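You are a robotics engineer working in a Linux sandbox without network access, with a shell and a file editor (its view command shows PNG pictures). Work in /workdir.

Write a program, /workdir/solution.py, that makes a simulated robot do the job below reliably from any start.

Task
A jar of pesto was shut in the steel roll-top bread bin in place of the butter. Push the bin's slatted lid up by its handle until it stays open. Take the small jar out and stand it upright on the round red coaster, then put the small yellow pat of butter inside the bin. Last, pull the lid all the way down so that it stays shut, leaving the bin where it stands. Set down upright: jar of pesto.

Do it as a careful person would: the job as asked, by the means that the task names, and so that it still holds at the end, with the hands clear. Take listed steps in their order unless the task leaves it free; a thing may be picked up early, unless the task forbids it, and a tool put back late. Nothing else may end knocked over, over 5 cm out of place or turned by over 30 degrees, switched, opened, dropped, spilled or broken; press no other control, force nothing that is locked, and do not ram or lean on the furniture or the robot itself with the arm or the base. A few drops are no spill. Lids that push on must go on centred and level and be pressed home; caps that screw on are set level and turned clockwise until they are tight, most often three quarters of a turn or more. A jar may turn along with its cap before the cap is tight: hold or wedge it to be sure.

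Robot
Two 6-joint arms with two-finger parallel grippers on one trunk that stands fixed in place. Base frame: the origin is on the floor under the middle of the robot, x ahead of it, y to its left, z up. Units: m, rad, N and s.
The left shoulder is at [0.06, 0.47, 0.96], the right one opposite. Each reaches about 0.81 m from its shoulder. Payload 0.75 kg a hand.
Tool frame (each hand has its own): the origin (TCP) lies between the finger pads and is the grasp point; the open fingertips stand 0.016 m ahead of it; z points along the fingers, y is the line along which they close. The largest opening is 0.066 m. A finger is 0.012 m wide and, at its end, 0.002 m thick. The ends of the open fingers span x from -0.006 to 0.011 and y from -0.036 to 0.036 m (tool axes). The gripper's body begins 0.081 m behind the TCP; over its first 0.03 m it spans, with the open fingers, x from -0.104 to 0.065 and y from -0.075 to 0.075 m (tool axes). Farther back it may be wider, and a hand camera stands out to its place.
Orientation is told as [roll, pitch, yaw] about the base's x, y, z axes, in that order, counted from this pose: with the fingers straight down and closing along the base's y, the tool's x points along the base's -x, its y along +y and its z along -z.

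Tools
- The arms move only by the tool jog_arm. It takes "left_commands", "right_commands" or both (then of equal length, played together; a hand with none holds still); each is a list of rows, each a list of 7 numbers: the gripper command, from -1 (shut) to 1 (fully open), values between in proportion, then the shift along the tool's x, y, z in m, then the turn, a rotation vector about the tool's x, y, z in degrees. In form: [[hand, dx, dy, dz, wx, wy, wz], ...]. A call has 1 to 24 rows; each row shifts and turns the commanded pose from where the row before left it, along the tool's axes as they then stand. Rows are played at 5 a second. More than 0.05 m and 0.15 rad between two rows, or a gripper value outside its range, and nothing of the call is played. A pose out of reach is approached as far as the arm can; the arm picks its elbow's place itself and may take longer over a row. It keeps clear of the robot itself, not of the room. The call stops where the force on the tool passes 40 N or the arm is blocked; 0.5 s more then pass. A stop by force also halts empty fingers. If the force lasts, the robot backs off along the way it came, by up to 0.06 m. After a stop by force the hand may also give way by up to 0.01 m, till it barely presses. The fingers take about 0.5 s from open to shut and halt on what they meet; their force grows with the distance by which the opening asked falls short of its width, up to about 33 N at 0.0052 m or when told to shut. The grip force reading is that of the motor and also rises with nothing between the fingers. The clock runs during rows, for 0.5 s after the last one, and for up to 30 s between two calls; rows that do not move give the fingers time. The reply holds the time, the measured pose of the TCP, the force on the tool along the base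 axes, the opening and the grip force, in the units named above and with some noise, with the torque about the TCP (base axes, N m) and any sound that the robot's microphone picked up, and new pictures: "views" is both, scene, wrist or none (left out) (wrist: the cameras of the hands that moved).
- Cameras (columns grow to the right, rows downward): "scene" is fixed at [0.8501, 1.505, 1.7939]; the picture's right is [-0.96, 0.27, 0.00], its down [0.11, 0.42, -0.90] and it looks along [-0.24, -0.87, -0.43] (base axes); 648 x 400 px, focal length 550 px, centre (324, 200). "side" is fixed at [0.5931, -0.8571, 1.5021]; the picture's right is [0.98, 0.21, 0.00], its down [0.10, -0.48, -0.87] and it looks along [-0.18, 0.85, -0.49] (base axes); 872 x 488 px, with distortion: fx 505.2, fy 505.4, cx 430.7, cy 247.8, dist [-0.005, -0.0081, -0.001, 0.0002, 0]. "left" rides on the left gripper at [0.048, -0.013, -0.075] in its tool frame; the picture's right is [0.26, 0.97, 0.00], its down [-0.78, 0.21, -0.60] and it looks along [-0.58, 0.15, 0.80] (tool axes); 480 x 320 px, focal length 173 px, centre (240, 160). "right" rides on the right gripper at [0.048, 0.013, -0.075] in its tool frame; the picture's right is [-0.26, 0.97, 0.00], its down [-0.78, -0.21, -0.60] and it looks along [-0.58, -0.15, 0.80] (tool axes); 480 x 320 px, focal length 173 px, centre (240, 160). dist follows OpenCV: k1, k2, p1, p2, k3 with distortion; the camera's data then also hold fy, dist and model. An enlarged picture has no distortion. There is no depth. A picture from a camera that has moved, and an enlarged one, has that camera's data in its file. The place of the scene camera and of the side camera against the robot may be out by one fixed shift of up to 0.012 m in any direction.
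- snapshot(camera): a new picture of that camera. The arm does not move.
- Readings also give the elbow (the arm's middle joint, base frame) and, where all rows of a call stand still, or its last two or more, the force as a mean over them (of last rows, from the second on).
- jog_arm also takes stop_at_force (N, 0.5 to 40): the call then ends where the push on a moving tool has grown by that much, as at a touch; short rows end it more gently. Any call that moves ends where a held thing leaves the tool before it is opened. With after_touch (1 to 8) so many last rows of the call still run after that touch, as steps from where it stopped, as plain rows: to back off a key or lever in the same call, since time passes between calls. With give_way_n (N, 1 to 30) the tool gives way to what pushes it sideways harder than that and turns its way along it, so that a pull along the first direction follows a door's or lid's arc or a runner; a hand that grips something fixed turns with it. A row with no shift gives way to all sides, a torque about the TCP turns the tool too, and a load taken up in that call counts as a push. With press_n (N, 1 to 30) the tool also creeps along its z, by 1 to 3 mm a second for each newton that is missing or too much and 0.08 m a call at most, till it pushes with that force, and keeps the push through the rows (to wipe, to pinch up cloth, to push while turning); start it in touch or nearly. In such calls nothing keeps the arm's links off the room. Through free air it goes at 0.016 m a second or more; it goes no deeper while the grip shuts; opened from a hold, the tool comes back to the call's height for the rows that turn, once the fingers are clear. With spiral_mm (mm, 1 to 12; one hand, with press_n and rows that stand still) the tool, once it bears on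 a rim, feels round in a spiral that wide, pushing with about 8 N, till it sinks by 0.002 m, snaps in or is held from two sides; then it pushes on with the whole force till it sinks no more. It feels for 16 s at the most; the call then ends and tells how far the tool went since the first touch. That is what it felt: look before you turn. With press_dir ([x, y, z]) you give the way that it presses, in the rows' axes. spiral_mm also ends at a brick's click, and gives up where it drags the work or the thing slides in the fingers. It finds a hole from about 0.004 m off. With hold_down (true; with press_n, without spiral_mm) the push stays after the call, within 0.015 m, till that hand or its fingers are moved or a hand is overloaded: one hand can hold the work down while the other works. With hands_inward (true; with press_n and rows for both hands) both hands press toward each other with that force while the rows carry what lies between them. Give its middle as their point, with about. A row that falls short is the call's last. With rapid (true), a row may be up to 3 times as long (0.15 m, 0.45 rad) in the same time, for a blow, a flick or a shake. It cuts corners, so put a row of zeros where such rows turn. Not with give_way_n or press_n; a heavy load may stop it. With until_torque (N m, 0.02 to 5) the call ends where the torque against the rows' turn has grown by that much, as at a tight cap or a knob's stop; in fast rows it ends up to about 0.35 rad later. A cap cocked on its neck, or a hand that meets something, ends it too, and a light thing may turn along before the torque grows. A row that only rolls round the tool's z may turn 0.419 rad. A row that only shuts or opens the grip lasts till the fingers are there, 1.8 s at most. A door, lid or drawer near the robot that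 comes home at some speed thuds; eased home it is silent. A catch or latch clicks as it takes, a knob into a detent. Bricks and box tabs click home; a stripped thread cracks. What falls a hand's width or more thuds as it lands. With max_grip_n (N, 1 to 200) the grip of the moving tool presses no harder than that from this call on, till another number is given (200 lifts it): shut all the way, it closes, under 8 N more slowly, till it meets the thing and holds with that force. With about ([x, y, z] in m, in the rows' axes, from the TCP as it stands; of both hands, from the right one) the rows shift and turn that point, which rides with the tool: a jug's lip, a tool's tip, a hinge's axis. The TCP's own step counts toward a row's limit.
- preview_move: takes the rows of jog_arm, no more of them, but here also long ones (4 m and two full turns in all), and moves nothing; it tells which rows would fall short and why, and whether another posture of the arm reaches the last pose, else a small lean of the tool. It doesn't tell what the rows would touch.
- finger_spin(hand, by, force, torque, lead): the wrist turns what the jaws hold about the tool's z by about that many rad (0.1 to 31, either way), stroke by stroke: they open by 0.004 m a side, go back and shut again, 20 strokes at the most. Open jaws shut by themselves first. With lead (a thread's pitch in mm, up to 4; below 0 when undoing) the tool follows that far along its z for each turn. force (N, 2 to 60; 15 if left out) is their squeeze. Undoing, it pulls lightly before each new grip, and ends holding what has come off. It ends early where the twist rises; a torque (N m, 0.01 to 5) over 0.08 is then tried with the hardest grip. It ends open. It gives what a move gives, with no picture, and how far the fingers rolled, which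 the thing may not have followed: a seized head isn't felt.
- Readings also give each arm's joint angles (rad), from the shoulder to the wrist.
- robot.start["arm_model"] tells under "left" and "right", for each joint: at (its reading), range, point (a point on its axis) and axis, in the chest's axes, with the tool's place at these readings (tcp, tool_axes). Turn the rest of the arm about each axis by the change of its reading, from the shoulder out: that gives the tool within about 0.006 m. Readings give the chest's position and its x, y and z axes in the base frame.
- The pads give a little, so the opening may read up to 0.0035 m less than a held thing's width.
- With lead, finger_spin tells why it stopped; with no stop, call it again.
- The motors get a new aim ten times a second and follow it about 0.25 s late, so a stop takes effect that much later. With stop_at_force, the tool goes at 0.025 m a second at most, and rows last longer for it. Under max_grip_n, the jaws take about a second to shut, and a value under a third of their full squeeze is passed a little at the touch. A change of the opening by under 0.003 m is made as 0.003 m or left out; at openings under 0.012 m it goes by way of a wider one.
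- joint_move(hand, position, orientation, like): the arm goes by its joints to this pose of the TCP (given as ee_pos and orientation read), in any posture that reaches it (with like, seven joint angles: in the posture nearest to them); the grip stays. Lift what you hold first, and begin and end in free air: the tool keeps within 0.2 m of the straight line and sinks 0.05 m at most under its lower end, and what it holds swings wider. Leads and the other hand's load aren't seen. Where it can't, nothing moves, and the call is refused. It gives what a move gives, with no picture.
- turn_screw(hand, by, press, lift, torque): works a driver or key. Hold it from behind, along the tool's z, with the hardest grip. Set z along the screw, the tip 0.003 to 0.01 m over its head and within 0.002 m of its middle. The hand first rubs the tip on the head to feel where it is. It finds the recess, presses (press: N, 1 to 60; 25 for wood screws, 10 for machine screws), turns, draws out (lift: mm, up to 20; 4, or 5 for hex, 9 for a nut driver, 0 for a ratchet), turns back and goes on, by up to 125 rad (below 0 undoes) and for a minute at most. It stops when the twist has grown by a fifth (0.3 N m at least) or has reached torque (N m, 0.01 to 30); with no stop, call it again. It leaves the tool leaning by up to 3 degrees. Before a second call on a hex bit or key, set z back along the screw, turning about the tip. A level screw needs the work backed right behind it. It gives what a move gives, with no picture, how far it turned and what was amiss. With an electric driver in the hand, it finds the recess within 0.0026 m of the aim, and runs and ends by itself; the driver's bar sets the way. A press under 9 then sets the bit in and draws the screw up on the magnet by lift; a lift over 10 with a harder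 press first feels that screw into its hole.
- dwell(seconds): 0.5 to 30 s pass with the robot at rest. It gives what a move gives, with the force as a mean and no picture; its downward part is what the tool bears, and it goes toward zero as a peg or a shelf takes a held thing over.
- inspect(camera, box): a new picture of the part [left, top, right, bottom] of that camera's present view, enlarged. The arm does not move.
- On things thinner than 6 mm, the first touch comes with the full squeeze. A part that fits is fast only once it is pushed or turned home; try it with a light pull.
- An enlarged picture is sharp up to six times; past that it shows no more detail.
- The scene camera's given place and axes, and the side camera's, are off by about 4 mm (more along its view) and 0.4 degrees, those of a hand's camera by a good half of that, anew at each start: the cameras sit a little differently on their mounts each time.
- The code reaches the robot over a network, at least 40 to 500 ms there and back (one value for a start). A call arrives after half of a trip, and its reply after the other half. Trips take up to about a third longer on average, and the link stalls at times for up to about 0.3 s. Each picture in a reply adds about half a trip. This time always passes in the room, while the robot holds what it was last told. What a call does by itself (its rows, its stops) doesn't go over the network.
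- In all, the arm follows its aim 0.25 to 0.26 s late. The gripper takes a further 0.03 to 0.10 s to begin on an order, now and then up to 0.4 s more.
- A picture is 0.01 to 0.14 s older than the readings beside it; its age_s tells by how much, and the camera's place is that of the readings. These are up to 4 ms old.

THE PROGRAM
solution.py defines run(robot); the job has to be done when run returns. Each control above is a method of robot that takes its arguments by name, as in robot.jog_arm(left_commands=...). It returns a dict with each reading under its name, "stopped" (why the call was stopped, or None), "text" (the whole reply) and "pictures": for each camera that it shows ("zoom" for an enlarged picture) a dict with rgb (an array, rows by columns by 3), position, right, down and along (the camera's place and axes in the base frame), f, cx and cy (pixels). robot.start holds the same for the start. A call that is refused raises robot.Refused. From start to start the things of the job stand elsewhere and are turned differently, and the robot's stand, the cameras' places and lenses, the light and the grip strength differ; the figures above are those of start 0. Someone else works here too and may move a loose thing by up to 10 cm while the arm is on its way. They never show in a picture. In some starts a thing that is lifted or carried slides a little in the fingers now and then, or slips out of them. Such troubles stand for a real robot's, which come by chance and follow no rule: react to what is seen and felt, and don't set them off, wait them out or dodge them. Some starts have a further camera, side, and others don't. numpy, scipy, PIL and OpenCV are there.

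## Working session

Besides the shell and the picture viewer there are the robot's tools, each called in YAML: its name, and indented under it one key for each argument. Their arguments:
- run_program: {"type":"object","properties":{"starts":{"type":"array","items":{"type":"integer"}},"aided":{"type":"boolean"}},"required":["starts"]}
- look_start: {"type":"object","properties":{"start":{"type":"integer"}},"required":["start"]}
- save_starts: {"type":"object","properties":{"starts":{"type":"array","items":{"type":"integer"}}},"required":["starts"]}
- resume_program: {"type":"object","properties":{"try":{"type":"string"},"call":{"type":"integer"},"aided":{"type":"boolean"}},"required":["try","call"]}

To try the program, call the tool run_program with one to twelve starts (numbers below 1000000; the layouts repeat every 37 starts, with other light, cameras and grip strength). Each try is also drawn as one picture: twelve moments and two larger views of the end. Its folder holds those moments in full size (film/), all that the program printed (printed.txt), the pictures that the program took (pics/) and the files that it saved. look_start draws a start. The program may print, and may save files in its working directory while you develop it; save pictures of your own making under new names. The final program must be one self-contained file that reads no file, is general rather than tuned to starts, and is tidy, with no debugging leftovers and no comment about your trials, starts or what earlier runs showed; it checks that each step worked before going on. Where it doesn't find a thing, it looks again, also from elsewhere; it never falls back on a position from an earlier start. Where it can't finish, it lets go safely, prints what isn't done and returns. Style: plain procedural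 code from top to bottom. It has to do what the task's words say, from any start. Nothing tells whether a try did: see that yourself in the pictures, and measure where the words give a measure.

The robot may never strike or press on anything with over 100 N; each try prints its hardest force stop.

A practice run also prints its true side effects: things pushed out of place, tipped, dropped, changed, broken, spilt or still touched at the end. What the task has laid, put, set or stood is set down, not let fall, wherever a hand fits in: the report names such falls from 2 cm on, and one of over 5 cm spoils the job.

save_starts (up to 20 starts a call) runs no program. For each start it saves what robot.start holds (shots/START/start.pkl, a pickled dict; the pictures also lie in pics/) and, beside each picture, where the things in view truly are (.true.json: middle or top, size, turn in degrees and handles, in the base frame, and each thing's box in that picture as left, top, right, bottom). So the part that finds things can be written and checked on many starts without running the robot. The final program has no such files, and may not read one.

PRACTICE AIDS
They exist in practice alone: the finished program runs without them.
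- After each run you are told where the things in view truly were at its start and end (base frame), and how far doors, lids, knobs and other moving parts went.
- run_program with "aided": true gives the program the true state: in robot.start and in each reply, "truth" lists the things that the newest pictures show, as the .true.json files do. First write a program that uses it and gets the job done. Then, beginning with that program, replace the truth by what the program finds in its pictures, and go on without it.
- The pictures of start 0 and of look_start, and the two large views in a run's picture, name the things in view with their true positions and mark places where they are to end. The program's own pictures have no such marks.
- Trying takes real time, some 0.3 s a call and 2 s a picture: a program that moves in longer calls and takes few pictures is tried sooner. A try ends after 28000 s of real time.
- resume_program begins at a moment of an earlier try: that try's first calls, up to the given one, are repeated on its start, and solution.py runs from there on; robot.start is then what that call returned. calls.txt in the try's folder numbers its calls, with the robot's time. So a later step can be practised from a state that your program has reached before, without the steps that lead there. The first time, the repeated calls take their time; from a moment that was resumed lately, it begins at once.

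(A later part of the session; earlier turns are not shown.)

View /workdir/v/ov0a.png

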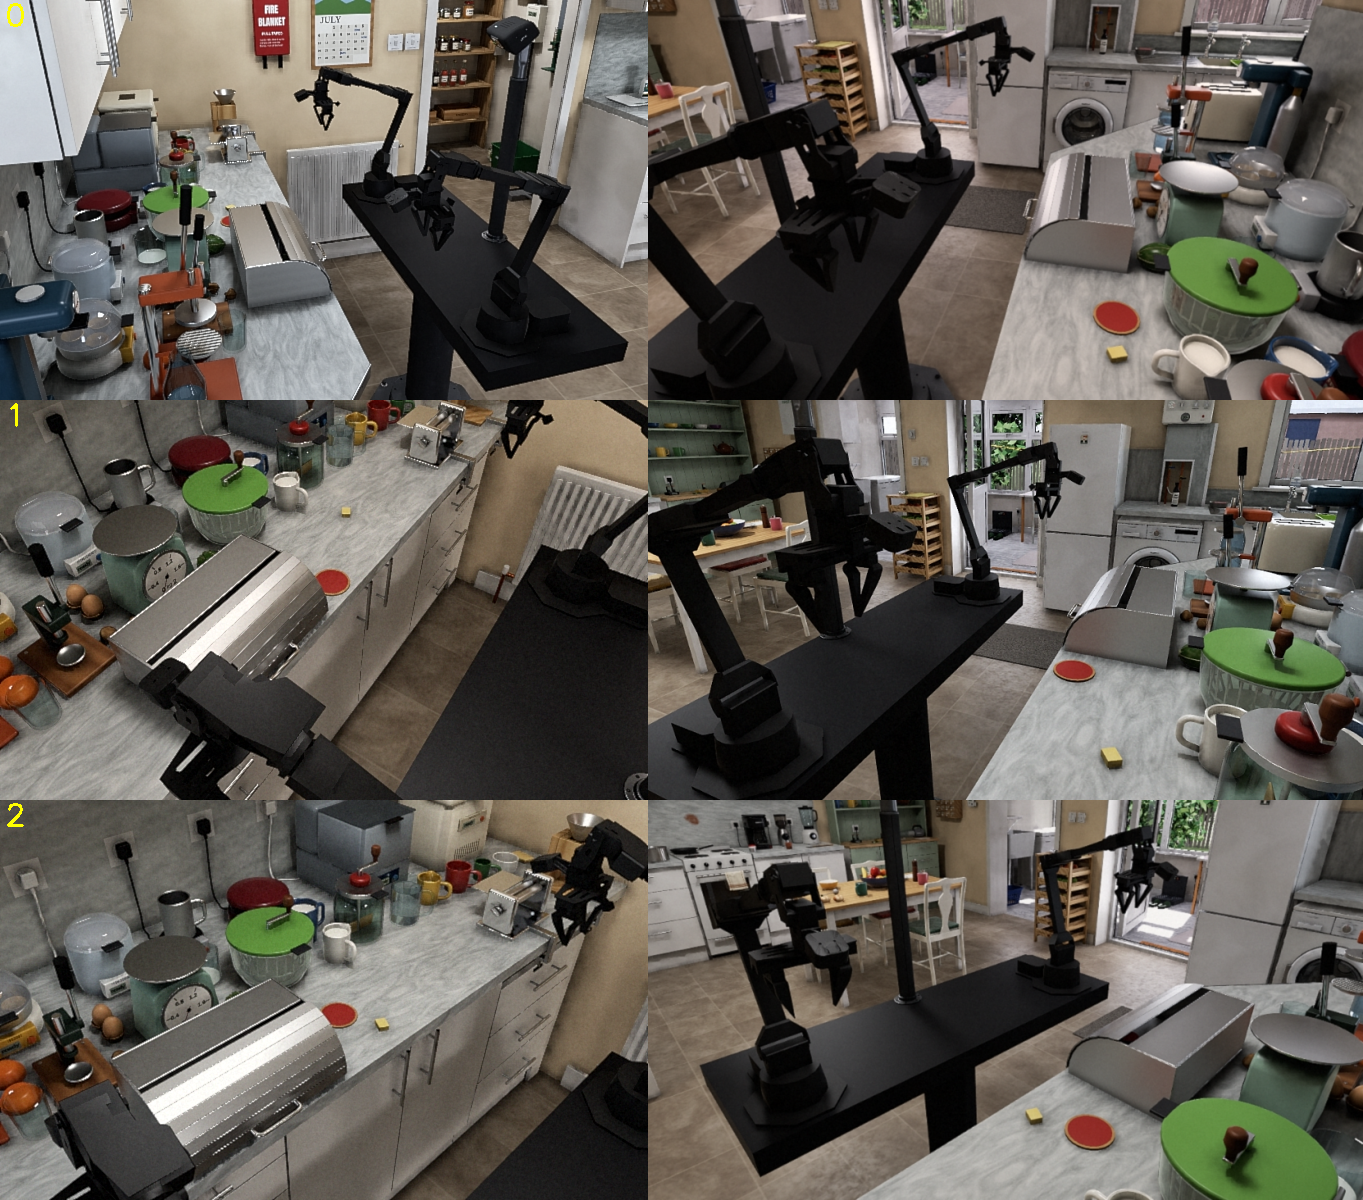

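View /workdir/v/ov0b.png

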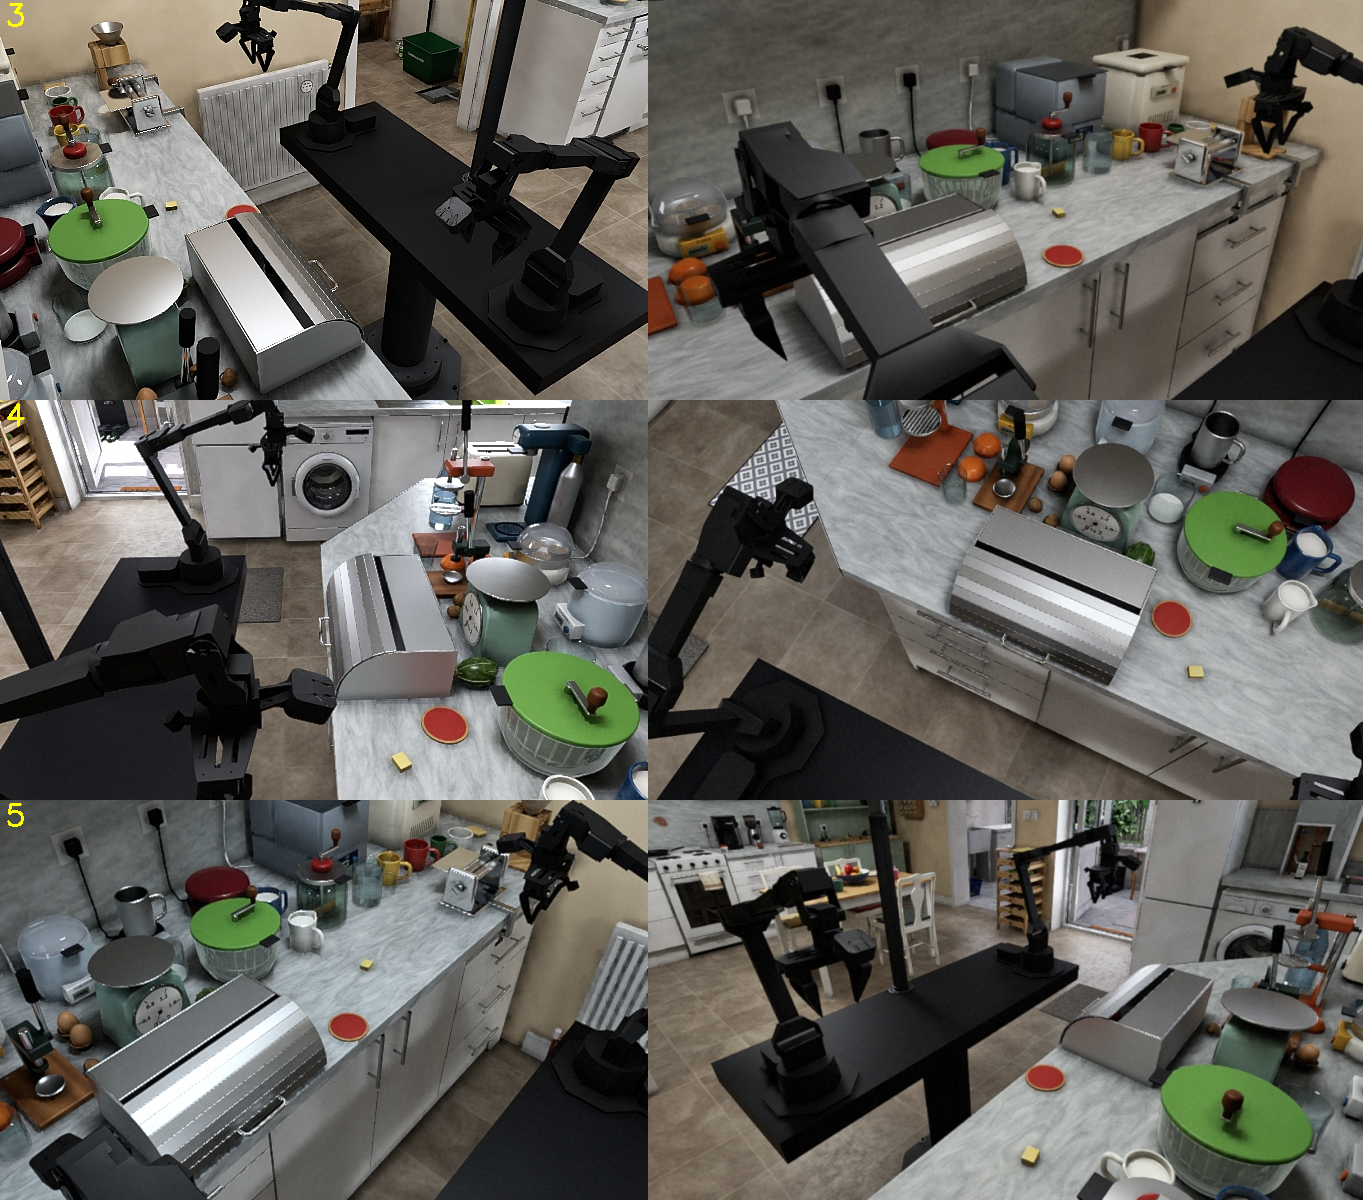

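```bash
cd /workdir; cat > solution.py <<'E'
import numpy as np, pickle
def proj(P,X):
    d=np.array(X)-P['position']
    return np.array([P['cx']+P['f']*(d@P['right'])/(d@P['along']),P['cy']+P['f']*(d@P['down'])/(d@P['along'])])
def run(robot):
    s=robot.start
    print(s.keys())
    print(s['truth'])
    T={t['name']:t for t in s['truth']} if isinstance(s['truth'],list) else s['truth']
    L=T['bread bin lid']
    print([m for m in dir(robot) if not m.startswith('_')])
    for cam in ('scene','side'):
        P=s['pictures'][cam]
        for X,w in ((np.array(L['centre'])+[0.03,0,0],0.25),(L['handles'][0],0.09)):
            u=proj(P,X); r=w*P['f']/np.linalg.norm(np.array(X)-P['position'])
            H,W=P['rgb'].shape[:2]
            box=[max(0,int(u[0]-r)),max(0,int(u[1]-r*0.7)),min(W,int(u[0]+r)),min(H,int(u[1]+r*0.7))]
            try:
                o=robot.inspect(camera=cam,box=box)
                print(cam,box,o['text'],{k:(v if k!='rgb' else v.shape) for k,v in o['pictures']['zoom'].items()})
            except robot.Refused as e: print(e)
E
```

```text
(no output)
```

run_program:
  starts: [1,2]
  aided: true

```text
start 1: the program ran to its end; ended at 2 s after 4 calls; force stops 0; side effects: none; picture: runs/003_start1/film.png
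truly, at the start (base frame, m): bread bin lid middle [0.523, 0.2, 0.992], turned to -0.0 degrees (shut 0.0, open 105.0); jar of pesto middle [0.56, 0.13, 0.951], turned -90.0 degrees; cork coaster middle [0.536, -0.072, 0.912], turned -37.0 degrees; butter pat middle [0.654, -0.32, 0.917], turned -58.0 degrees; pasta roller gap dial middle [0.602, -0.661, 0.985], turned to 0.0 degrees (shut 0.0, open 120.0)
truly, at the end (base frame, m): bread bin lid middle [0.523, 0.2, 0.992], turned to -0.0 degrees (shut 0.0, open 105.0); jar of pesto middle [0.56, 0.13, 0.951], turned -90.0 degrees; cork coaster middle [0.536, -0.072, 0.912], turned -37.0 degrees; butter pat middle [0.654, -0.32, 0.917], turned -58.0 degrees; pasta roller gap dial middle [0.602, -0.661, 0.985], turned to 0.0 degrees (shut 0.0, open 120.0)
truly, parts that move: bread bin lid turns from 0 (shut) to 105 (open) degrees: -0 at the start, -0 to -0 on the way, -0 at the end; pasta roller gap dial turns from 0 (shut) to 120 (open) degrees: 0 at the start, 0 to 0 on the way, 0 at the end
 'left_ft_torque', 'left_opening', 'left_grasp_force', 'left_joint angles', 'left_elbow', 'right_ee_pos', 'right_orientation', 'right_wrist_force', 'right_ft_torque', 'right_opening', 'right_grasp_force', 'right_joint angles', 'right_elbow', 'chest position', 'chest axes', 'truth', 'pictures', 'arm_model'])
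[{'name': 'bread bin lid', 'centre': [0.523, 0.2, 0.992], 'handles': [[0.464, 0.2, 0.942]], 'moves': 'turns', 'axis': [0.0, 1.0, 0.0], 'pivot': [0.608, 0.2, 1.044], 'now': -0.0, 'shut_open': [0.0, 105.0]}, {'name': 'jar of pesto', 'centre': [0.56, 0.13, 0.951], 'size': [0.05, 0.05, 0.07], 'yaw': -90.0, 'tilt': 0, 'foot_top_z': [0.916, 0.986]}, {'name': 'cork coaster', 'centre': [0.536, -0.072, 0.912], 'size': [0.09, 0.09, 0.005], 'yaw': -37.0, 'tilt': 0, 'foot_top_z': [0.91, 0.915]}, {'name': 'butter pat', 'centre': [0.654, -0.32, 0.917], 'size': [0.03, 0.024, 0.014], 'yaw': -58.0, 'tilt': 0, 'foot_top_z': [0.91, 0.924]}, {'name': 'pasta roller gap dial', 'centre': [0.602, -0.661, 0.985], 'handles': [[0.602, -0.656, 0.985]], 'moves': 'turns', 'axis': [0.0, -1.0, 0.0], 'pivot': [0.602, -0.67, 0.985], 'now': 0.0, 'shut_open': [0.0, 120.0]}]
['Refused', 'start']
scene [121, 135, 374, 312] 2.26 times; it has an f, cx and cy of its own {'position': array([0.0779, 0.6293, 1.7118]), 'right': array([-0.824 , -0.5665,  0.    ]), 'down': array([-0.4096,  0.5958, -0.6909]), 'along': array([ 0.3914, -0.5693, -0.723 ]), 'f': 1101.6, 'cx': 496.9, 'cy': 146.9, 'age_s': 0.099, 'rgb': (400, 648, 3)}
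scene [240, 228, 331, 292] 6.25 times; it has an f, cx and cy of its own {'position': array([0.0779, 0.6293, 1.7118]), 'right': array([-0.824 , -0.5665,  0.    ]), 'down': array([-0.4096,  0.5958, -0.6909]), 'along': array([ 0.3914, -0.5693, -0.723 ]), 'f': 3046.7, 'cx': 564.6, 'cy': -175.0, 'age_s': 0.111, 'rgb': (400, 648, 3)}
side [447, 161, 671, 318] 3.10 times; it has an f, cx and cy of its own {'position': array([ 0.6972, -0.8675,  1.3659]), 'right': array([0.9229, 0.3852, 0.    ]), 'down': array([ 0.136 , -0.3258, -0.9356]), 'along': array([-0.3603,  0.8634, -0.3531]), 'f': 1584.3, 'cx': 37.7, 'cy': 268.8, 'age_s': 0.126, 'rgb': (487, 872, 3)}
side [478, 227, 556, 282] 8.86 times; it has an f, cx and cy of its own {'position': array([ 0.6972, -0.8675,  1.3659]), 'right': array([0.9229, 0.3852, 0.    ]), 'down': array([ 0.136 , -0.3258, -0.9356]), 'along': array([-0.3603,  0.8634, -0.3531]), 'f': 4529.0, 'cx': -329.1, 'cy': 183.8, 'age_s': 0.082, 'rgb': (487, 872, 3)}

start 2: the program ran to its end; ended at 0 s after 4 calls; force stops 0; side effects: none; picture: runs/003_start2/film.png
truly, at the start (base frame, m): bread bin lid middle [0.523, 0.15, 0.992], turned to -0.0 degrees (shut 0.0, open 105.0); jar of pesto middle [0.56, 0.08, 0.951], turned -90.0 degrees; cork coaster middle [0.637, -0.154, 0.912], turned -110.0 degrees; butter pat middle [0.543, -0.2, 0.917], turned -26.0 degrees; pasta roller gap dial middle [0.602, -0.711, 0.985], turned to 0.0 degrees (shut 0.0, open 120.0)
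truly, at the end (base frame, m): bread bin lid middle [0.523, 0.15, 0.992], turned to -0.0 degrees (shut 0.0, open 105.0); jar of pesto middle [0.56, 0.08, 0.951], turned -90.0 degrees; cork coaster middle [0.637, -0.154, 0.912], turned -110.0 degrees; butter pat middle [0.543, -0.2, 0.917], turned -26.0 degrees; pasta roller gap dial middle [0.602, -0.711, 0.985], turned to 0.0 degrees (shut 0.0, open 120.0)
truly, parts that move: bread bin lid turns from 0 (shut) to 105 (open) degrees: -0 at the start, -0 to -0 on the way, -0 at the end; pasta roller gap dial turns from 0 (shut) to 120 (open) degrees: 0 at the start, 0 to 0 on the way, 0 at the end
t_torque', 'left_opening', 'left_grasp_force', 'left_joint angles', 'left_elbow', 'right_ee_pos', 'right_orientation', 'right_wrist_force', 'right_ft_torque', 'right_opening', 'right_grasp_force', 'right_joint angles', 'right_elbow', 'chest position', 'chest axes', 'truth', 'pictures', 'arm_model'])
[{'name': 'bread bin lid', 'centre': [0.523, 0.15, 0.992], 'handles': [[0.464, 0.15, 0.942]], 'moves': 'turns', 'axis': [0.0, 1.0, 0.0], 'pivot': [0.608, 0.15, 1.044], 'now': -0.0, 'shut_open': [0.0, 105.0]}, {'name': 'jar of pesto', 'centre': [0.56, 0.08, 0.951], 'size': [0.05, 0.05, 0.07], 'yaw': -90.0, 'tilt': 0, 'foot_top_z': [0.916, 0.986]}, {'name': 'cork coaster', 'centre': [0.637, -0.154, 0.912], 'size': [0.09, 0.09, 0.005], 'yaw': -110.0, 'tilt': 0, 'foot_top_z': [0.91, 0.915]}, {'name': 'butter pat', 'centre': [0.543, -0.2, 0.917], 'size': [0.03, 0.024, 0.014], 'yaw': -26.0, 'tilt': 0, 'foot_top_z': [0.91, 0.924]}, {'name': 'pasta roller gap dial', 'centre': [0.602, -0.711, 0.985], 'handles': [[0.602, -0.706, 0.985]], 'moves': 'turns', 'axis': [0.0, -1.0, 0.0], 'pivot': [0.602, -0.72, 0.985], 'now': 0.0, 'shut_open':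 [0.0, 120.0]}]
['Refused', 'start']
scene [114, 178, 383, 366] 2.13 times; it has an f, cx and cy of its own {'position': array([-0.0583,  0.521 ,  1.7248]), 'right': array([-0.6733, -0.7394,  0.    ]), 'down': array([-0.4622,  0.4209, -0.7805]), 'along': array([ 0.5771, -0.5255, -0.6252]), 'f': 1169.1, 'cx': 484.6, 'cy': 46.8, 'age_s': 0.028, 'rgb': (400, 648, 3)}
scene [231, 284, 329, 353] 5.80 times; it has an f, cx and cy of its own {'position': array([-0.0583,  0.521 ,  1.7248]), 'right': array([-0.6733, -0.7394,  0.    ]), 'down': array([-0.4622,  0.4209, -0.7805]), 'along': array([ 0.5771, -0.5255, -0.6252]), 'f': 3185.5, 'cx': 579.1, 'cy': -487.0, 'age_s': 0.047, 'rgb': (400, 648, 3)}
side [472, 176, 730, 356] 2.70 times; it has an f, cx and cy of its own {'position': array([ 0.9754, -0.6912,  1.4666]), 'right': array([0.6909, 0.723 , 0.    ]), 'down': array([ 0.3185, -0.3044, -0.8977]), 'along': array([-0.649 ,  0.6202, -0.4406]), 'f': 1464.9, 'cx': -25.0, 'cy': 193.8, 'age_s': 0.052, 'rgb': (487, 872, 3)}
side [514, 243, 601, 304] 7.97 times; it has an f, cx and cy of its own {'position': array([ 0.9754, -0.6912,  1.4666]), 'right': array([0.6909, 0.723 , 0.    ]), 'down': array([ 0.3185, -0.3044, -0.8977]), 'along': array([-0.649 ,  0.6202, -0.4406]), 'f': 4325.5, 'cx': -575.6, 'cy': 38.1, 'age_s': 0.038, 'rgb': (487, 872, 3)}
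```

```bash
cd /workdir; ls -R runs/003_start1 | head -40; cat runs/003_start1/calls.txt; python3 -c "
import cv2,glob,numpy as np
ims=[]
for r in ('003_start1','003_start2'):
    fs=sorted(glob.glob(f'runs/{r}/pics/*zoom*.png')); print(fs)
    row=[cv2.resize(cv2.imread(f),(780,460)) for f in fs]
    cv2.imwrite(f'v/{r}.png',np.vstack([np.hstack(row[:2]),np.hstack(row[2:])]))
"
```

```text
runs/003_start1:
calls.txt
film
film.png
pics
printed.txt
solution.py

runs/003_start1/film:
00_0s.png
01_0s.png
02_0s.png
03_0s.png
04_0s.png
05_0s.png
06_2s.png
07_2s.png
08_2s.png
09_2s.png
10_2s.png
11_2s.png

runs/003_start1/pics:
000_left.json
000_left.png
000_right.json
000_right.png
000_scene.json
000_scene.png
000_side.json
000_side.png
001_zoom.json
001_zoom.png
002_zoom.json
002_zoom.png
003_zoom.json
003_zoom.png
004_zoom.json
004_zoom.png
1 0.2 s inspect
2 0.7 s inspect
3 1.1 s inspect
4 1.6 s inspect
['runs/003_start1/pics/001_zoom.png', 'runs/003_start1/pics/002_zoom.png', 'runs/003_start1/pics/003_zoom.png', 'runs/003_start1/pics/004_zoom.png']
['runs/003_start2/pics/001_zoom.png', 'runs/003_start2/pics/002_zoom.png', 'runs/003_start2/pics/003_zoom.png', 'runs/003_start2/pics/004_zoom.png']
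```

View /workdir/v/003_start1.png

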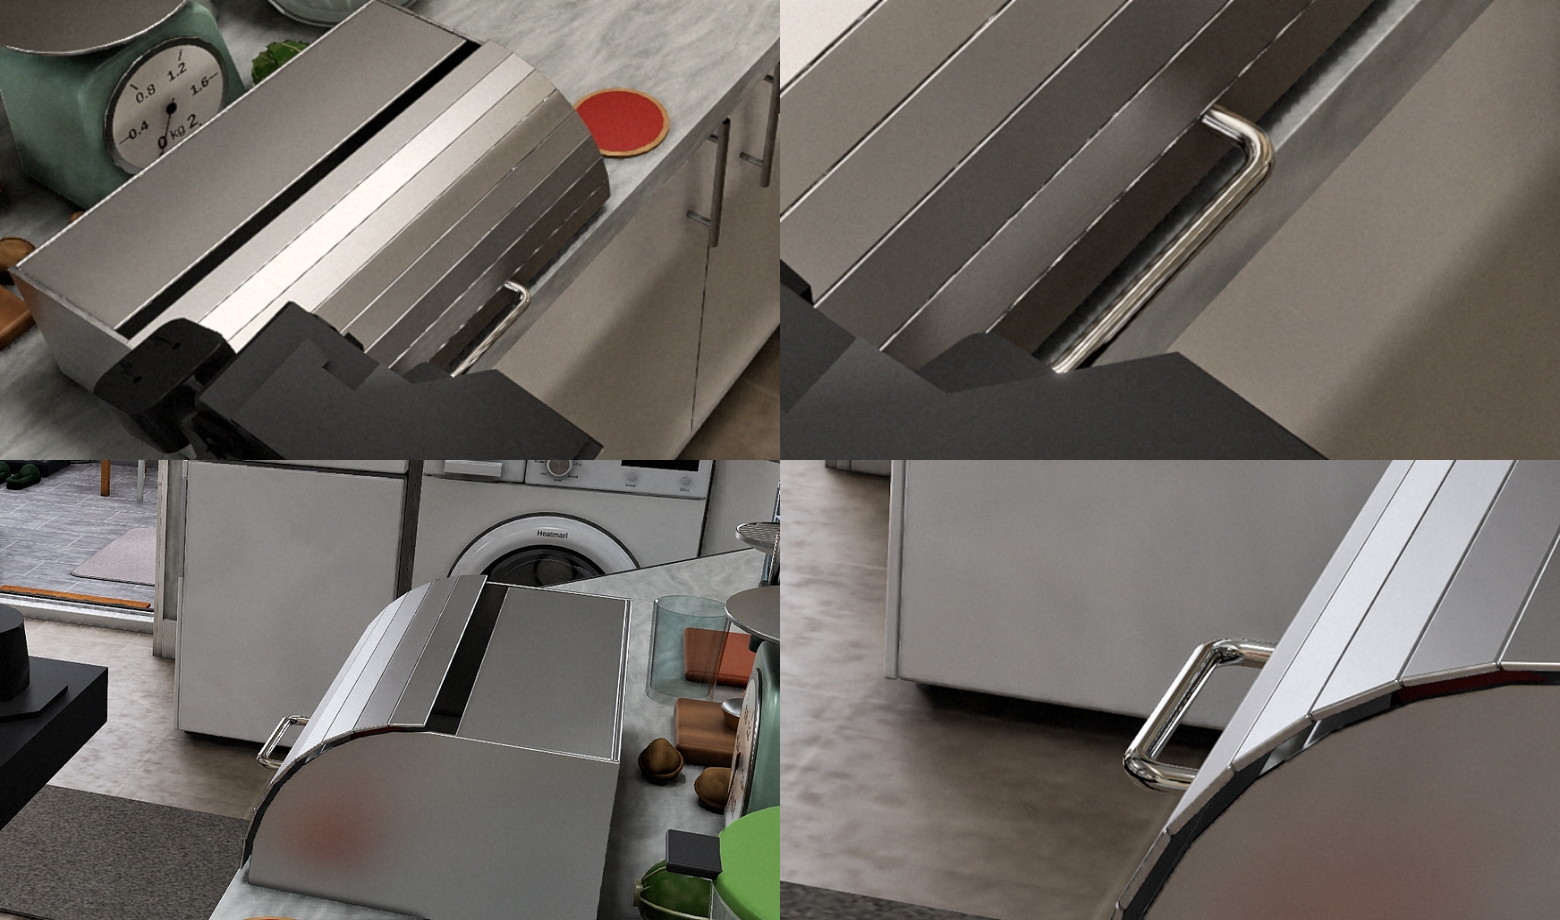

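View /workdir/v/003_start2.png

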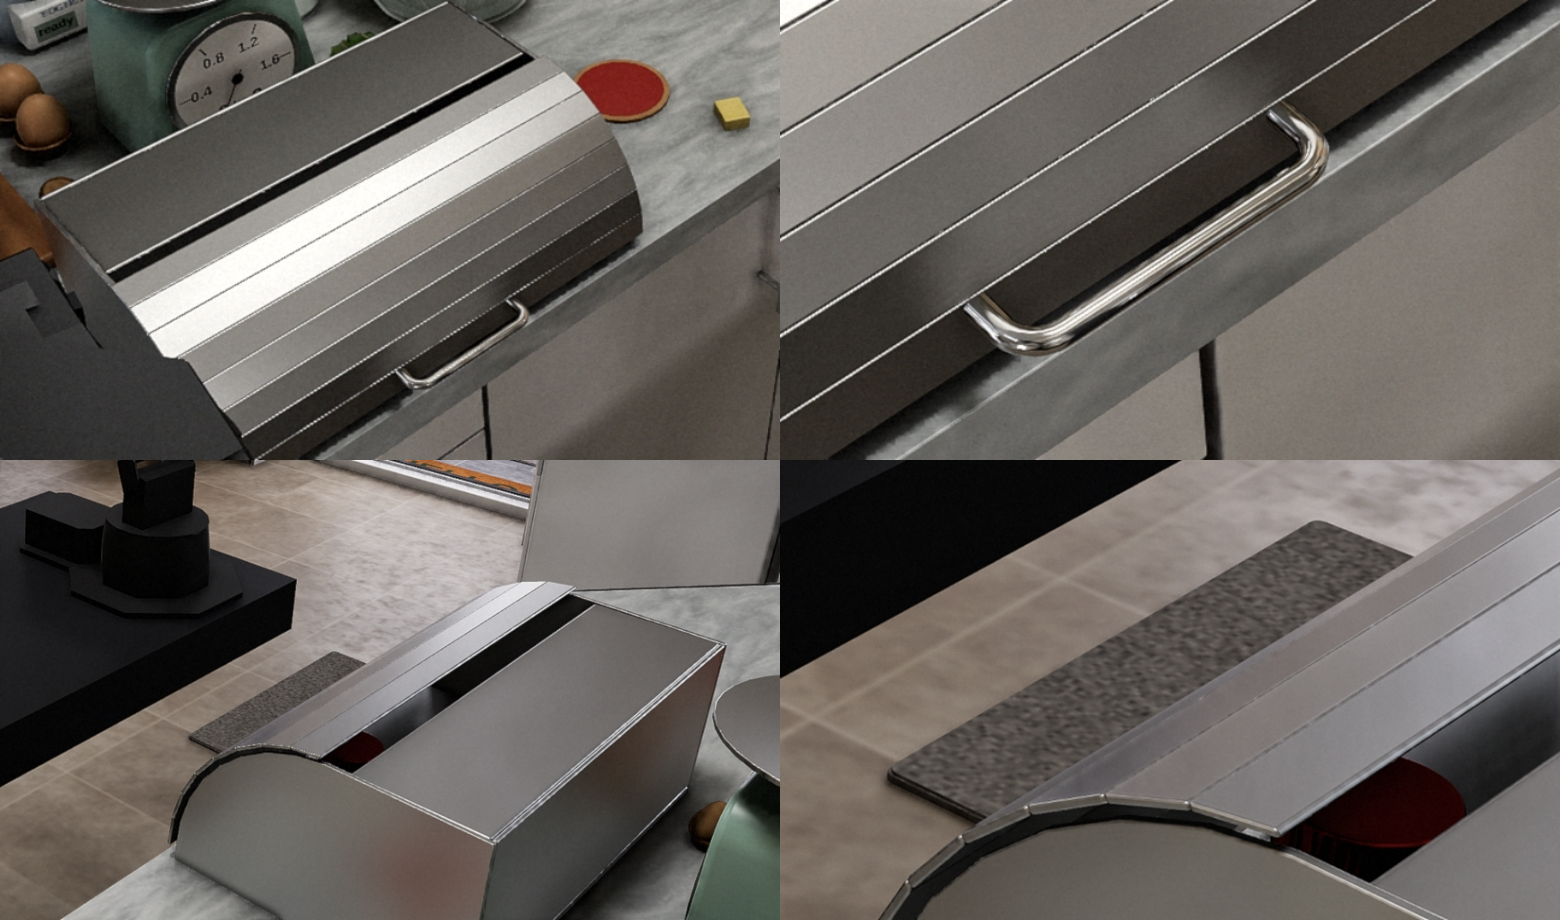

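```bash
cd /workdir; cat > kin.py <<'E'
import numpy as np
from scipy.spatial.transform import Rotation as Rot
R0=np.diag([-1.,1,-1])
def rot(v): return Rot.from_rotvec(v).as_matrix()
def tool(az,pitch,roll=0):
    "az: heading of the fingers, pitch: below level, degrees"
    return Rot.from_euler('ZY',[az,pitch-90],degrees=True).as_matrix()@R0@rot([0,0,np.radians(roll)])
def fk(m,q):
    R=np.eye(3);t=np.zeros(3);pts=[]
    for j in range(7):
        a=np.array(m['axis'][j]);p=np.array(m['point'][j])
        pts.append(R@p+t+[0,0,0.96])
        if not a.any(): continue
        Rj=rot(a/np.linalg.norm(a)*(q[j]-m['at'][j]))
        t=t+R@(p-Rj@p);R=R@Rj
    return R@np.array(m['tcp'])+t+[0,0,0.96],R@np.array(m['tool_axes']).T,pts
def ik(m,p,R,q0):
    from scipy.optimize import least_squares
    idx=[0,1,3,4,5,6];rg=np.array(m['range'])[idx]
    def f(x):
        q=np.zeros(7);q[idx]=x
        pp,RR,_=fk(m,q)
        return np.r_[pp-p,0.2*Rot.from_matrix(RR@R.T).as_rotvec()]
    r=least_squares(f,np.clip(np.array(q0)[idx],rg[:,0]+1e-3,rg[:,1]-1e-3),bounds=(rg[:,0],rg[:,1]))
    q=np.zeros(7);q[idx]=r.x
    return q,np.linalg.norm(r.fun)
E
cat > solution.py <<'E'
import numpy as np, pickle
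from scipy.spatial.transform import Rotation as Rot
R0=np.diag([-1.,1,-1])
def rot(v): return Rot.from_rotvec(v).as_matrix()
def tool(az,pitch,roll=0):
    return Rot.from_euler('ZY',[az,pitch-90],degrees=True).as_matrix()@R0@rot([0,0,np.radians(roll)])
def pose(o,h): return np.array(o[h+'_ee_pos']),Rot.from_euler('xyz',o[h+'_orientation']).as_matrix()@R0
def rows(p0,Ra,p1,Rb,g,step=0.04,ang=0.12):
    w=Rot.from_matrix(Ra.T@Rb).as_rotvec()
    n=max(1,int(np.ceil(max(np.linalg.norm(p1-p0)/step,np.linalg.norm(w)/ang))))
    out=[]
    for k in range(n):
        Rk=Ra@rot(w*k/n)
        out.append([g,*(Rk.T@(p1-p0)/n).tolist(),*np.degrees(w/n).tolist()])
    return out
def run(robot):
    o=robot.start
    log=[o]
    cmd={h:pose(o,h) for h in('left','right')}
    def rep(o,h,tag):
        p,R=pose(o,h)
        print(tag,'t',o['time_s'],'err mm',np.round((p-cmd[h][0])*1000,1),'deg',np.round(np.degrees(Rot.from_matrix(R@cmd[h][1].T).as_rotvec()),2),'F',o[h+'_wrist_force'],'q',o[h+'_joint angles'],o['stopped'])
    def go(h,p,R,tag,views='wrist'):
        rs=rows(*cmd[h],np.array(p),R,1)
        cmd[h]=(np.array(p),R)
        for i in range(0,len(rs),24):
            o=robot.jog_arm(**{h+'_commands':rs[i:i+24]})
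        rep(o,h,tag)
        o=robot.jog_arm(**{h+'_commands':[[1,0,0,0,0,0,0]]*2},views=views);rep(o,h,tag+' rest');log.append(o)
        return o
    T={t['name']:t for t in o['truth']}
    H=np.array(T['bread bin lid']['handles'][0])
    o=go('left',[0.38,0.25,1.2],tool(-20,85),'a')
    print(o['text'])
    for i in range(3): rep(robot.jog_arm(left_commands=[[1,0,0,0,0,0,0]]*2),'left','zero')
    go('left',[0.40,0.2,1.2],tool(0,100),'b')
    go('left',H+[-0.1,0,0.16],tool(0,60),'c')
    go('left',H+[-0.1,0,0.16],tool(-20,45,-90),'d')
    go('left',H+[-0.08,0.02,0.06],tool(-20,30,-90),'e')
    go('left',H+[-0.05,0.02,0.02],tool(-20,15,-90),'f')
    go('right',[0.45,-0.25,1.15],tool(20,90),'g')
    go('right',[0.5,-0.2,1.05],tool(30,70),'h')
    go('right',[0.45,-0.2,1.1],tool(40,50),'i')
    pickle.dump(log,open('log.pkl','wb'))
E
```

```text
(no output)
```

run_program:
  starts: [2]
  aided: true

```text
start 2: the program ran to its end; ended at 27 s after 21 calls; force stops 1, the hardest at 40 N; side effects: none; picture: runs/004_start2/film.png
truly, at the start (base frame, m): bread bin lid middle [0.523, 0.15, 0.992], turned to -0.0 degrees (shut 0.0, open 105.0); jar of pesto middle [0.56, 0.08, 0.951], turned -90.0 degrees; cork coaster middle [0.637, -0.154, 0.912], turned -110.0 degrees; butter pat middle [0.543, -0.2, 0.917], turned -26.0 degrees; pasta roller gap dial middle [0.602, -0.711, 0.985], turned to 0.0 degrees (shut 0.0, open 120.0)
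truly, at the end (base frame, m): bread bin lid middle [0.523, 0.15, 0.992], turned to -0.0 degrees (shut 0.0, open 105.0); jar of pesto middle [0.56, 0.08, 0.951], turned -90.0 degrees; cork coaster middle [0.637, -0.154, 0.912], turned -110.0 degrees; butter pat middle [0.543, -0.2, 0.917], turned -26.0 degrees; bread bin middle [0.606, 0.15, 0.973], turned -90.0 degrees; cream jug middle [0.793, -0.312, 0.953], turned 180.0 degrees; walnut middle [0.759, 0.275, 0.924], turned -90.0 degrees; lettuce heart middle [0.787, 0.01, 0.935], turned -91.0 degrees; salad spinner crank middle [0.875, -0.194, 1.075], turned to -0.0 degrees (shut 0.0, open 360.0); salad spinner lid middle [0.873, -0.15, 1.033], turned to -0.0 degrees (shut 0.0, open 100.0); salad spinner basket middle [0.875, -0.15, 0.955], turned to 0.0 degrees (shut 0.0, open 360.0); salad spinner middle [0.875, -0.15, 0.968], turned -90.0 degrees
truly, parts that move: bread bin lid turns from 0 (shut) to 105 (open) degrees: -0 at the start, -0 to -0 on the way, -0 at the end; pasta roller gap dial turns from 0 (shut) to 120 (open) degrees: 0 at the start, 0 to 0 on the way, 0 at the end; nut cracker lever turns from 0 (shut) to 80 (open) degrees: -0 at the start, -0 to -0 on the way, -0 at the end; salad spinner crank turns from 0 (shut) to 360 (open) degrees: -0 at the start, -0 to -0 on the way, -0 at the end; salad spinner lid turns from 0 (shut) to 100 (open) degrees: -0 at the start, -0 to -0 on the way, -0 at the end; salad spinner basket turns from 0 (shut) to 360 (open) degrees: 0 at the start, 0 to 0 on the way, 0 at the end; butter churn lid turns from 0 (shut) to 115 (open) degrees: -0 at the start, -0 to -0 on the way, -0 at the end; butter churn dasher turns from 0 (shut) to 360 (open) degrees: -0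 at the start, -0 to -0 on the way, -0 at the end
.2  1.1  0.5] deg [ 0.34 -0.23  0.21] F [-11.6, 9.1, -14.9] q [0.618, 0.183, 0.0, 0.845, -0.035, 2.032, 0.255] None
b t 7.0 err mm [-6.3 31.1 -1.7] deg [ -2.56 -12.74 -13.97] F [10.0, -7.6, 9.4] q [0.621, 0.337, 0.0, 0.613, -0.002, 2.138, 0.374] stopped in row 3 (left hand): the force on the tool passed its limit at 40 N (the readings are from after the stop); the commanded pose is now the measured one
b rest t 8.0 err mm [-6.3 31.1 -1.9] deg [ -2.56 -12.74 -13.97] F [8.4, -6.5, 8.1] q [0.621, 0.337, 0.0, 0.613, -0.002, 2.138, 0.374] None
c t 9.8 err mm [  3.2  35.3 -12.7] deg [ -1.51 -11.58 -13.52] F [9.2, -12.1, 5.3] q [0.956, -0.161, 0.0, 1.82, -0.559, 0.97, 0.92] None
c rest t 10.8 err mm [  3.1  35.2 -12.8] deg [ -1.35 -11.95 -13.69] F [8.8, -12.1, 4.1] q [0.96, -0.162, 0.0, 1.826, -0.565, 0.965, 0.923] None
d t 13.8 err mm [  4.   35.9 -11. ] deg [ -1.4  -11.73 -13.62] F [9.4, -10.2, 4.3] q [0.878, -0.309, 0.0, 2.087, -0.63, 0.494, 2.253] None
d rest t 14.8 err mm [  3.9  36.  -11.2] deg [ -1.4  -11.73 -13.62] F [9.1, -10.5, 4.4] q [0.88, -0.309, 0.0, 2.089, -0.632, 0.492, 2.255] None
e t 16.0 err mm [ 2.3 20.6 58. ] deg [  0.7   -6.05 -13.3 ] F [-0.2, -3.1, 4.8] q [0.819, -0.271, 0.0, 2.255, -1.436, 0.243, 3.053] None
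e rest t 17.0 err mm [ 2.3 20.7 57.6] deg [  0.74  -6.08 -13.41] F [-0.5, -2.5, 3.3] q [0.819, -0.271, 0.0, 2.257, -1.438, 0.241, 3.053] None
f t 17.8 err mm [-27.6  21.   97.5] deg [  7.5    7.41 -12.95] F [-1.5, -3.0, 4.1] q [0.817, -0.271, 0.0, 2.257, -1.44, 0.241, 3.054] None
f rest t 18.8 err mm [-27.6  21.6  96.7] deg [  7.58   7.57 -12.94] F [-2.6, -0.7, 0.5] q [0.815, -0.269, 0.0, 2.258, -1.44, 0.239, 3.053] None
g t 20.8 err mm [ 0.5  0.3 -1.9] deg [-0.42 -0.03 -0.4 ] F [-17.0, -10.0, -13.5] q [0.517, 0.463, 0.0, 0.602, -0.007, 2.082, 0.171] None
g rest t 21.8 err mm [ 1.8  1.2 -1.9] deg [-0.38 -0.14 -0.4 ] F [-18.5, -12.1, -15.5] q [0.517, 0.469, 0.0, 0.586, -0.007, 2.087, 0.171] None
h t 23.2 err mm [  2.9   0.6 -17.8] deg [-1.47  1.8  -0.34] F [18.3, 10.1, 3.8] q [0.555, 0.349, 0.0, 1.218, -0.019, 1.267, 0.038] None
h rest t 24.2 err mm [  2.9   1.7 -18.2] deg [-1.39  1.65 -0.16] F [18.2, 9.5, 6.2] q [0.557, 0.349, 0.0, 1.222, -0.019, 1.26, 0.037] None
i t 25.6 err mm [  4.8   1.6 -12.2] deg [-1.53  1.34 -0.26] F [12.4, 7.0, 4.4] q [0.574, -0.009, 0.0, 1.63, 0.091, 0.862, -0.157] None
i rest t 26.6 err mm [  4.2   1.4 -12.9] deg [-1.35  1.12 -0.26] F [13.3, 8.1, 5.7] q [0.574, -0.012, 0.0, 1.639, 0.091, 0.853, -0.159] None
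```

```bash
cd /workdir; head -30 runs/004_start2/printed.txt; ls runs/004_start2 runs/004_start2/pics; python3 -c "
import cv2,glob,numpy as np
fs=sorted(glob.glob('runs/004_start2/pics/0*[lr][ei]*t.png'))[2:]; print(fs)
r=[cv2.imread(f) for f in fs]
cv2.imwrite('v/a.png',np.vstack([np.hstack(r[i:i+3]) for i in (0,3,6)]))
"
```

```text
a t 1.8 err mm [-1.9  2.8 -0.8] deg [ 0.42 -0.01  0.27] F [-13.4, 10.9, -17.2] q [0.614, 0.176, 0.0, 0.857, -0.033, 2.028, 0.253] None
a rest t 2.8 err mm [-1.3  1.4  0. ] deg [ 0.49 -0.16  0.28] F [-13.6, 12.0, -18.8] q [0.618, 0.182, 0.0, 0.846, -0.035, 2.03, 0.255] None
time_s: 2.8
left_ee_pos: [0.3787, 0.2514, 1.2]
left_orientation: [0.009, -0.087, -0.345]
left_wrist_force: [-13.6, 12.0, -18.8]
left_mean force: [-15.65, 12.2, -19.22]
left_ft_torque: [-0.21, -0.26, -0.09]
left_opening: 0.066
left_grasp_force: 0.1
left_joint angles: [0.618, 0.182, 0.0, 0.846, -0.035, 2.03, 0.255]
left_elbow: [0.1519, 0.405, 1.2439]
right_ee_pos: [0.3005, -0.4698, 1.1587]
right_orientation: [0.001, 0.005, 0.0]
right_wrist_force: [0.2, -1.8, 1.6]
right_mean force: [0.44, -0.63, 1.05]
right_ft_torque: [-0.04, 0.02, 0.0]
right_opening: 0.066
right_grasp_force: 0.1
right_joint angles: [0.0, -0.335, 0.0, 1.583, 0.002, 1.901, -0.002]
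right_elbow: [0.0169, -0.47, 1.2629]
left joints allow a turn about the tool's z of: [3.316, -2.793]
chest position: [-0.0001, -0.0, 0.9599]
chest axes: [[1.0, 0.0, 0.0], [0.0, 1.0, 0.0], [0.0, 0.0, 1.0]]
zero t 3.8 err mm [-1.3  1.3  0.2] deg [ 0.45 -0.27  0.22] F [-13.5, 11.4, -17.9] q [0.618, 0.182, 0.0, 0.846, -0.035, 2.03, 0.255] None
zero t 4.8 err mm [-1.3  1.2  0.3] deg [ 0.45 -0.27  0.22] F [-13.0, 9.8, -16.9] q [0.618, 0.182, 0.0, 0.845, -0.035, 2.032, 0.255] None
zero t 5.8 err mm [-1.2  1.1  0.5] deg [ 0.34 -0.23  0.21] F [-11.6, 9.1, -14.9] q [0.618, 0.183, 0.0, 0.845, -0.035, 2.032, 0.255] None
b t 7.0 err mm [-6.3 31.1 -1.7] deg [ -2.56 -12.74 -13.97] F [10.0, -7.6, 9.4] q [0.621, 0.337, 0.0, 0.613, -0.002, 2.138, 0.374] stopped in row 3 (left hand): the force on the tool passed its limit at 40 N (the readings are from after the stop); the commanded pose is now the measured one
b rest t 8.0 err mm [-6.3 31.1 -1.9] deg [ -2.56 -12.74 -13.97] F [8.4, -6.5, 8.1] q [0.621, 0.337, 0.0, 0.613, -0.002, 2.138, 0.374] None
c t 9.8 err mm [  3.2  35.3 -12.7] deg [ -1.51 -11.58 -13.52] F [9.2, -12.1, 5.3] q [0.956, -0.161, 0.0, 1.82, -0.559, 0.97, 0.92] None
runs/004_start2:
calls.txt
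film
film.png
log.pkl
pics
printed.txt
solution.py

runs/004_start2/pics:
000_left.json
000_left.png
000_right.json
000_right.png
000_scene.json
000_scene.png
000_side.json
000_side.png
002_left.json
002_left.png
008_left.json
008_left.png
010_left.json
010_left.png
013_left.json
013_left.png
016_left.json
016_left.png
018_left.json
018_left.png
020_right.json
020_right.png
023_right.json
023_right.png
025_right.json
025_right.png
['runs/004_start2/pics/002_left.png', 'runs/004_start2/pics/008_left.png', 'runs/004_start2/pics/010_left.png', 'runs/004_start2/pics/013_left.png', 'runs/004_start2/pics/016_left.png', 'runs/004_start2/pics/018_left.png', 'runs/004_start2/pics/020_right.png', 'runs/004_start2/pics/023_right.png', 'runs/004_start2/pics/025_right.png']
```

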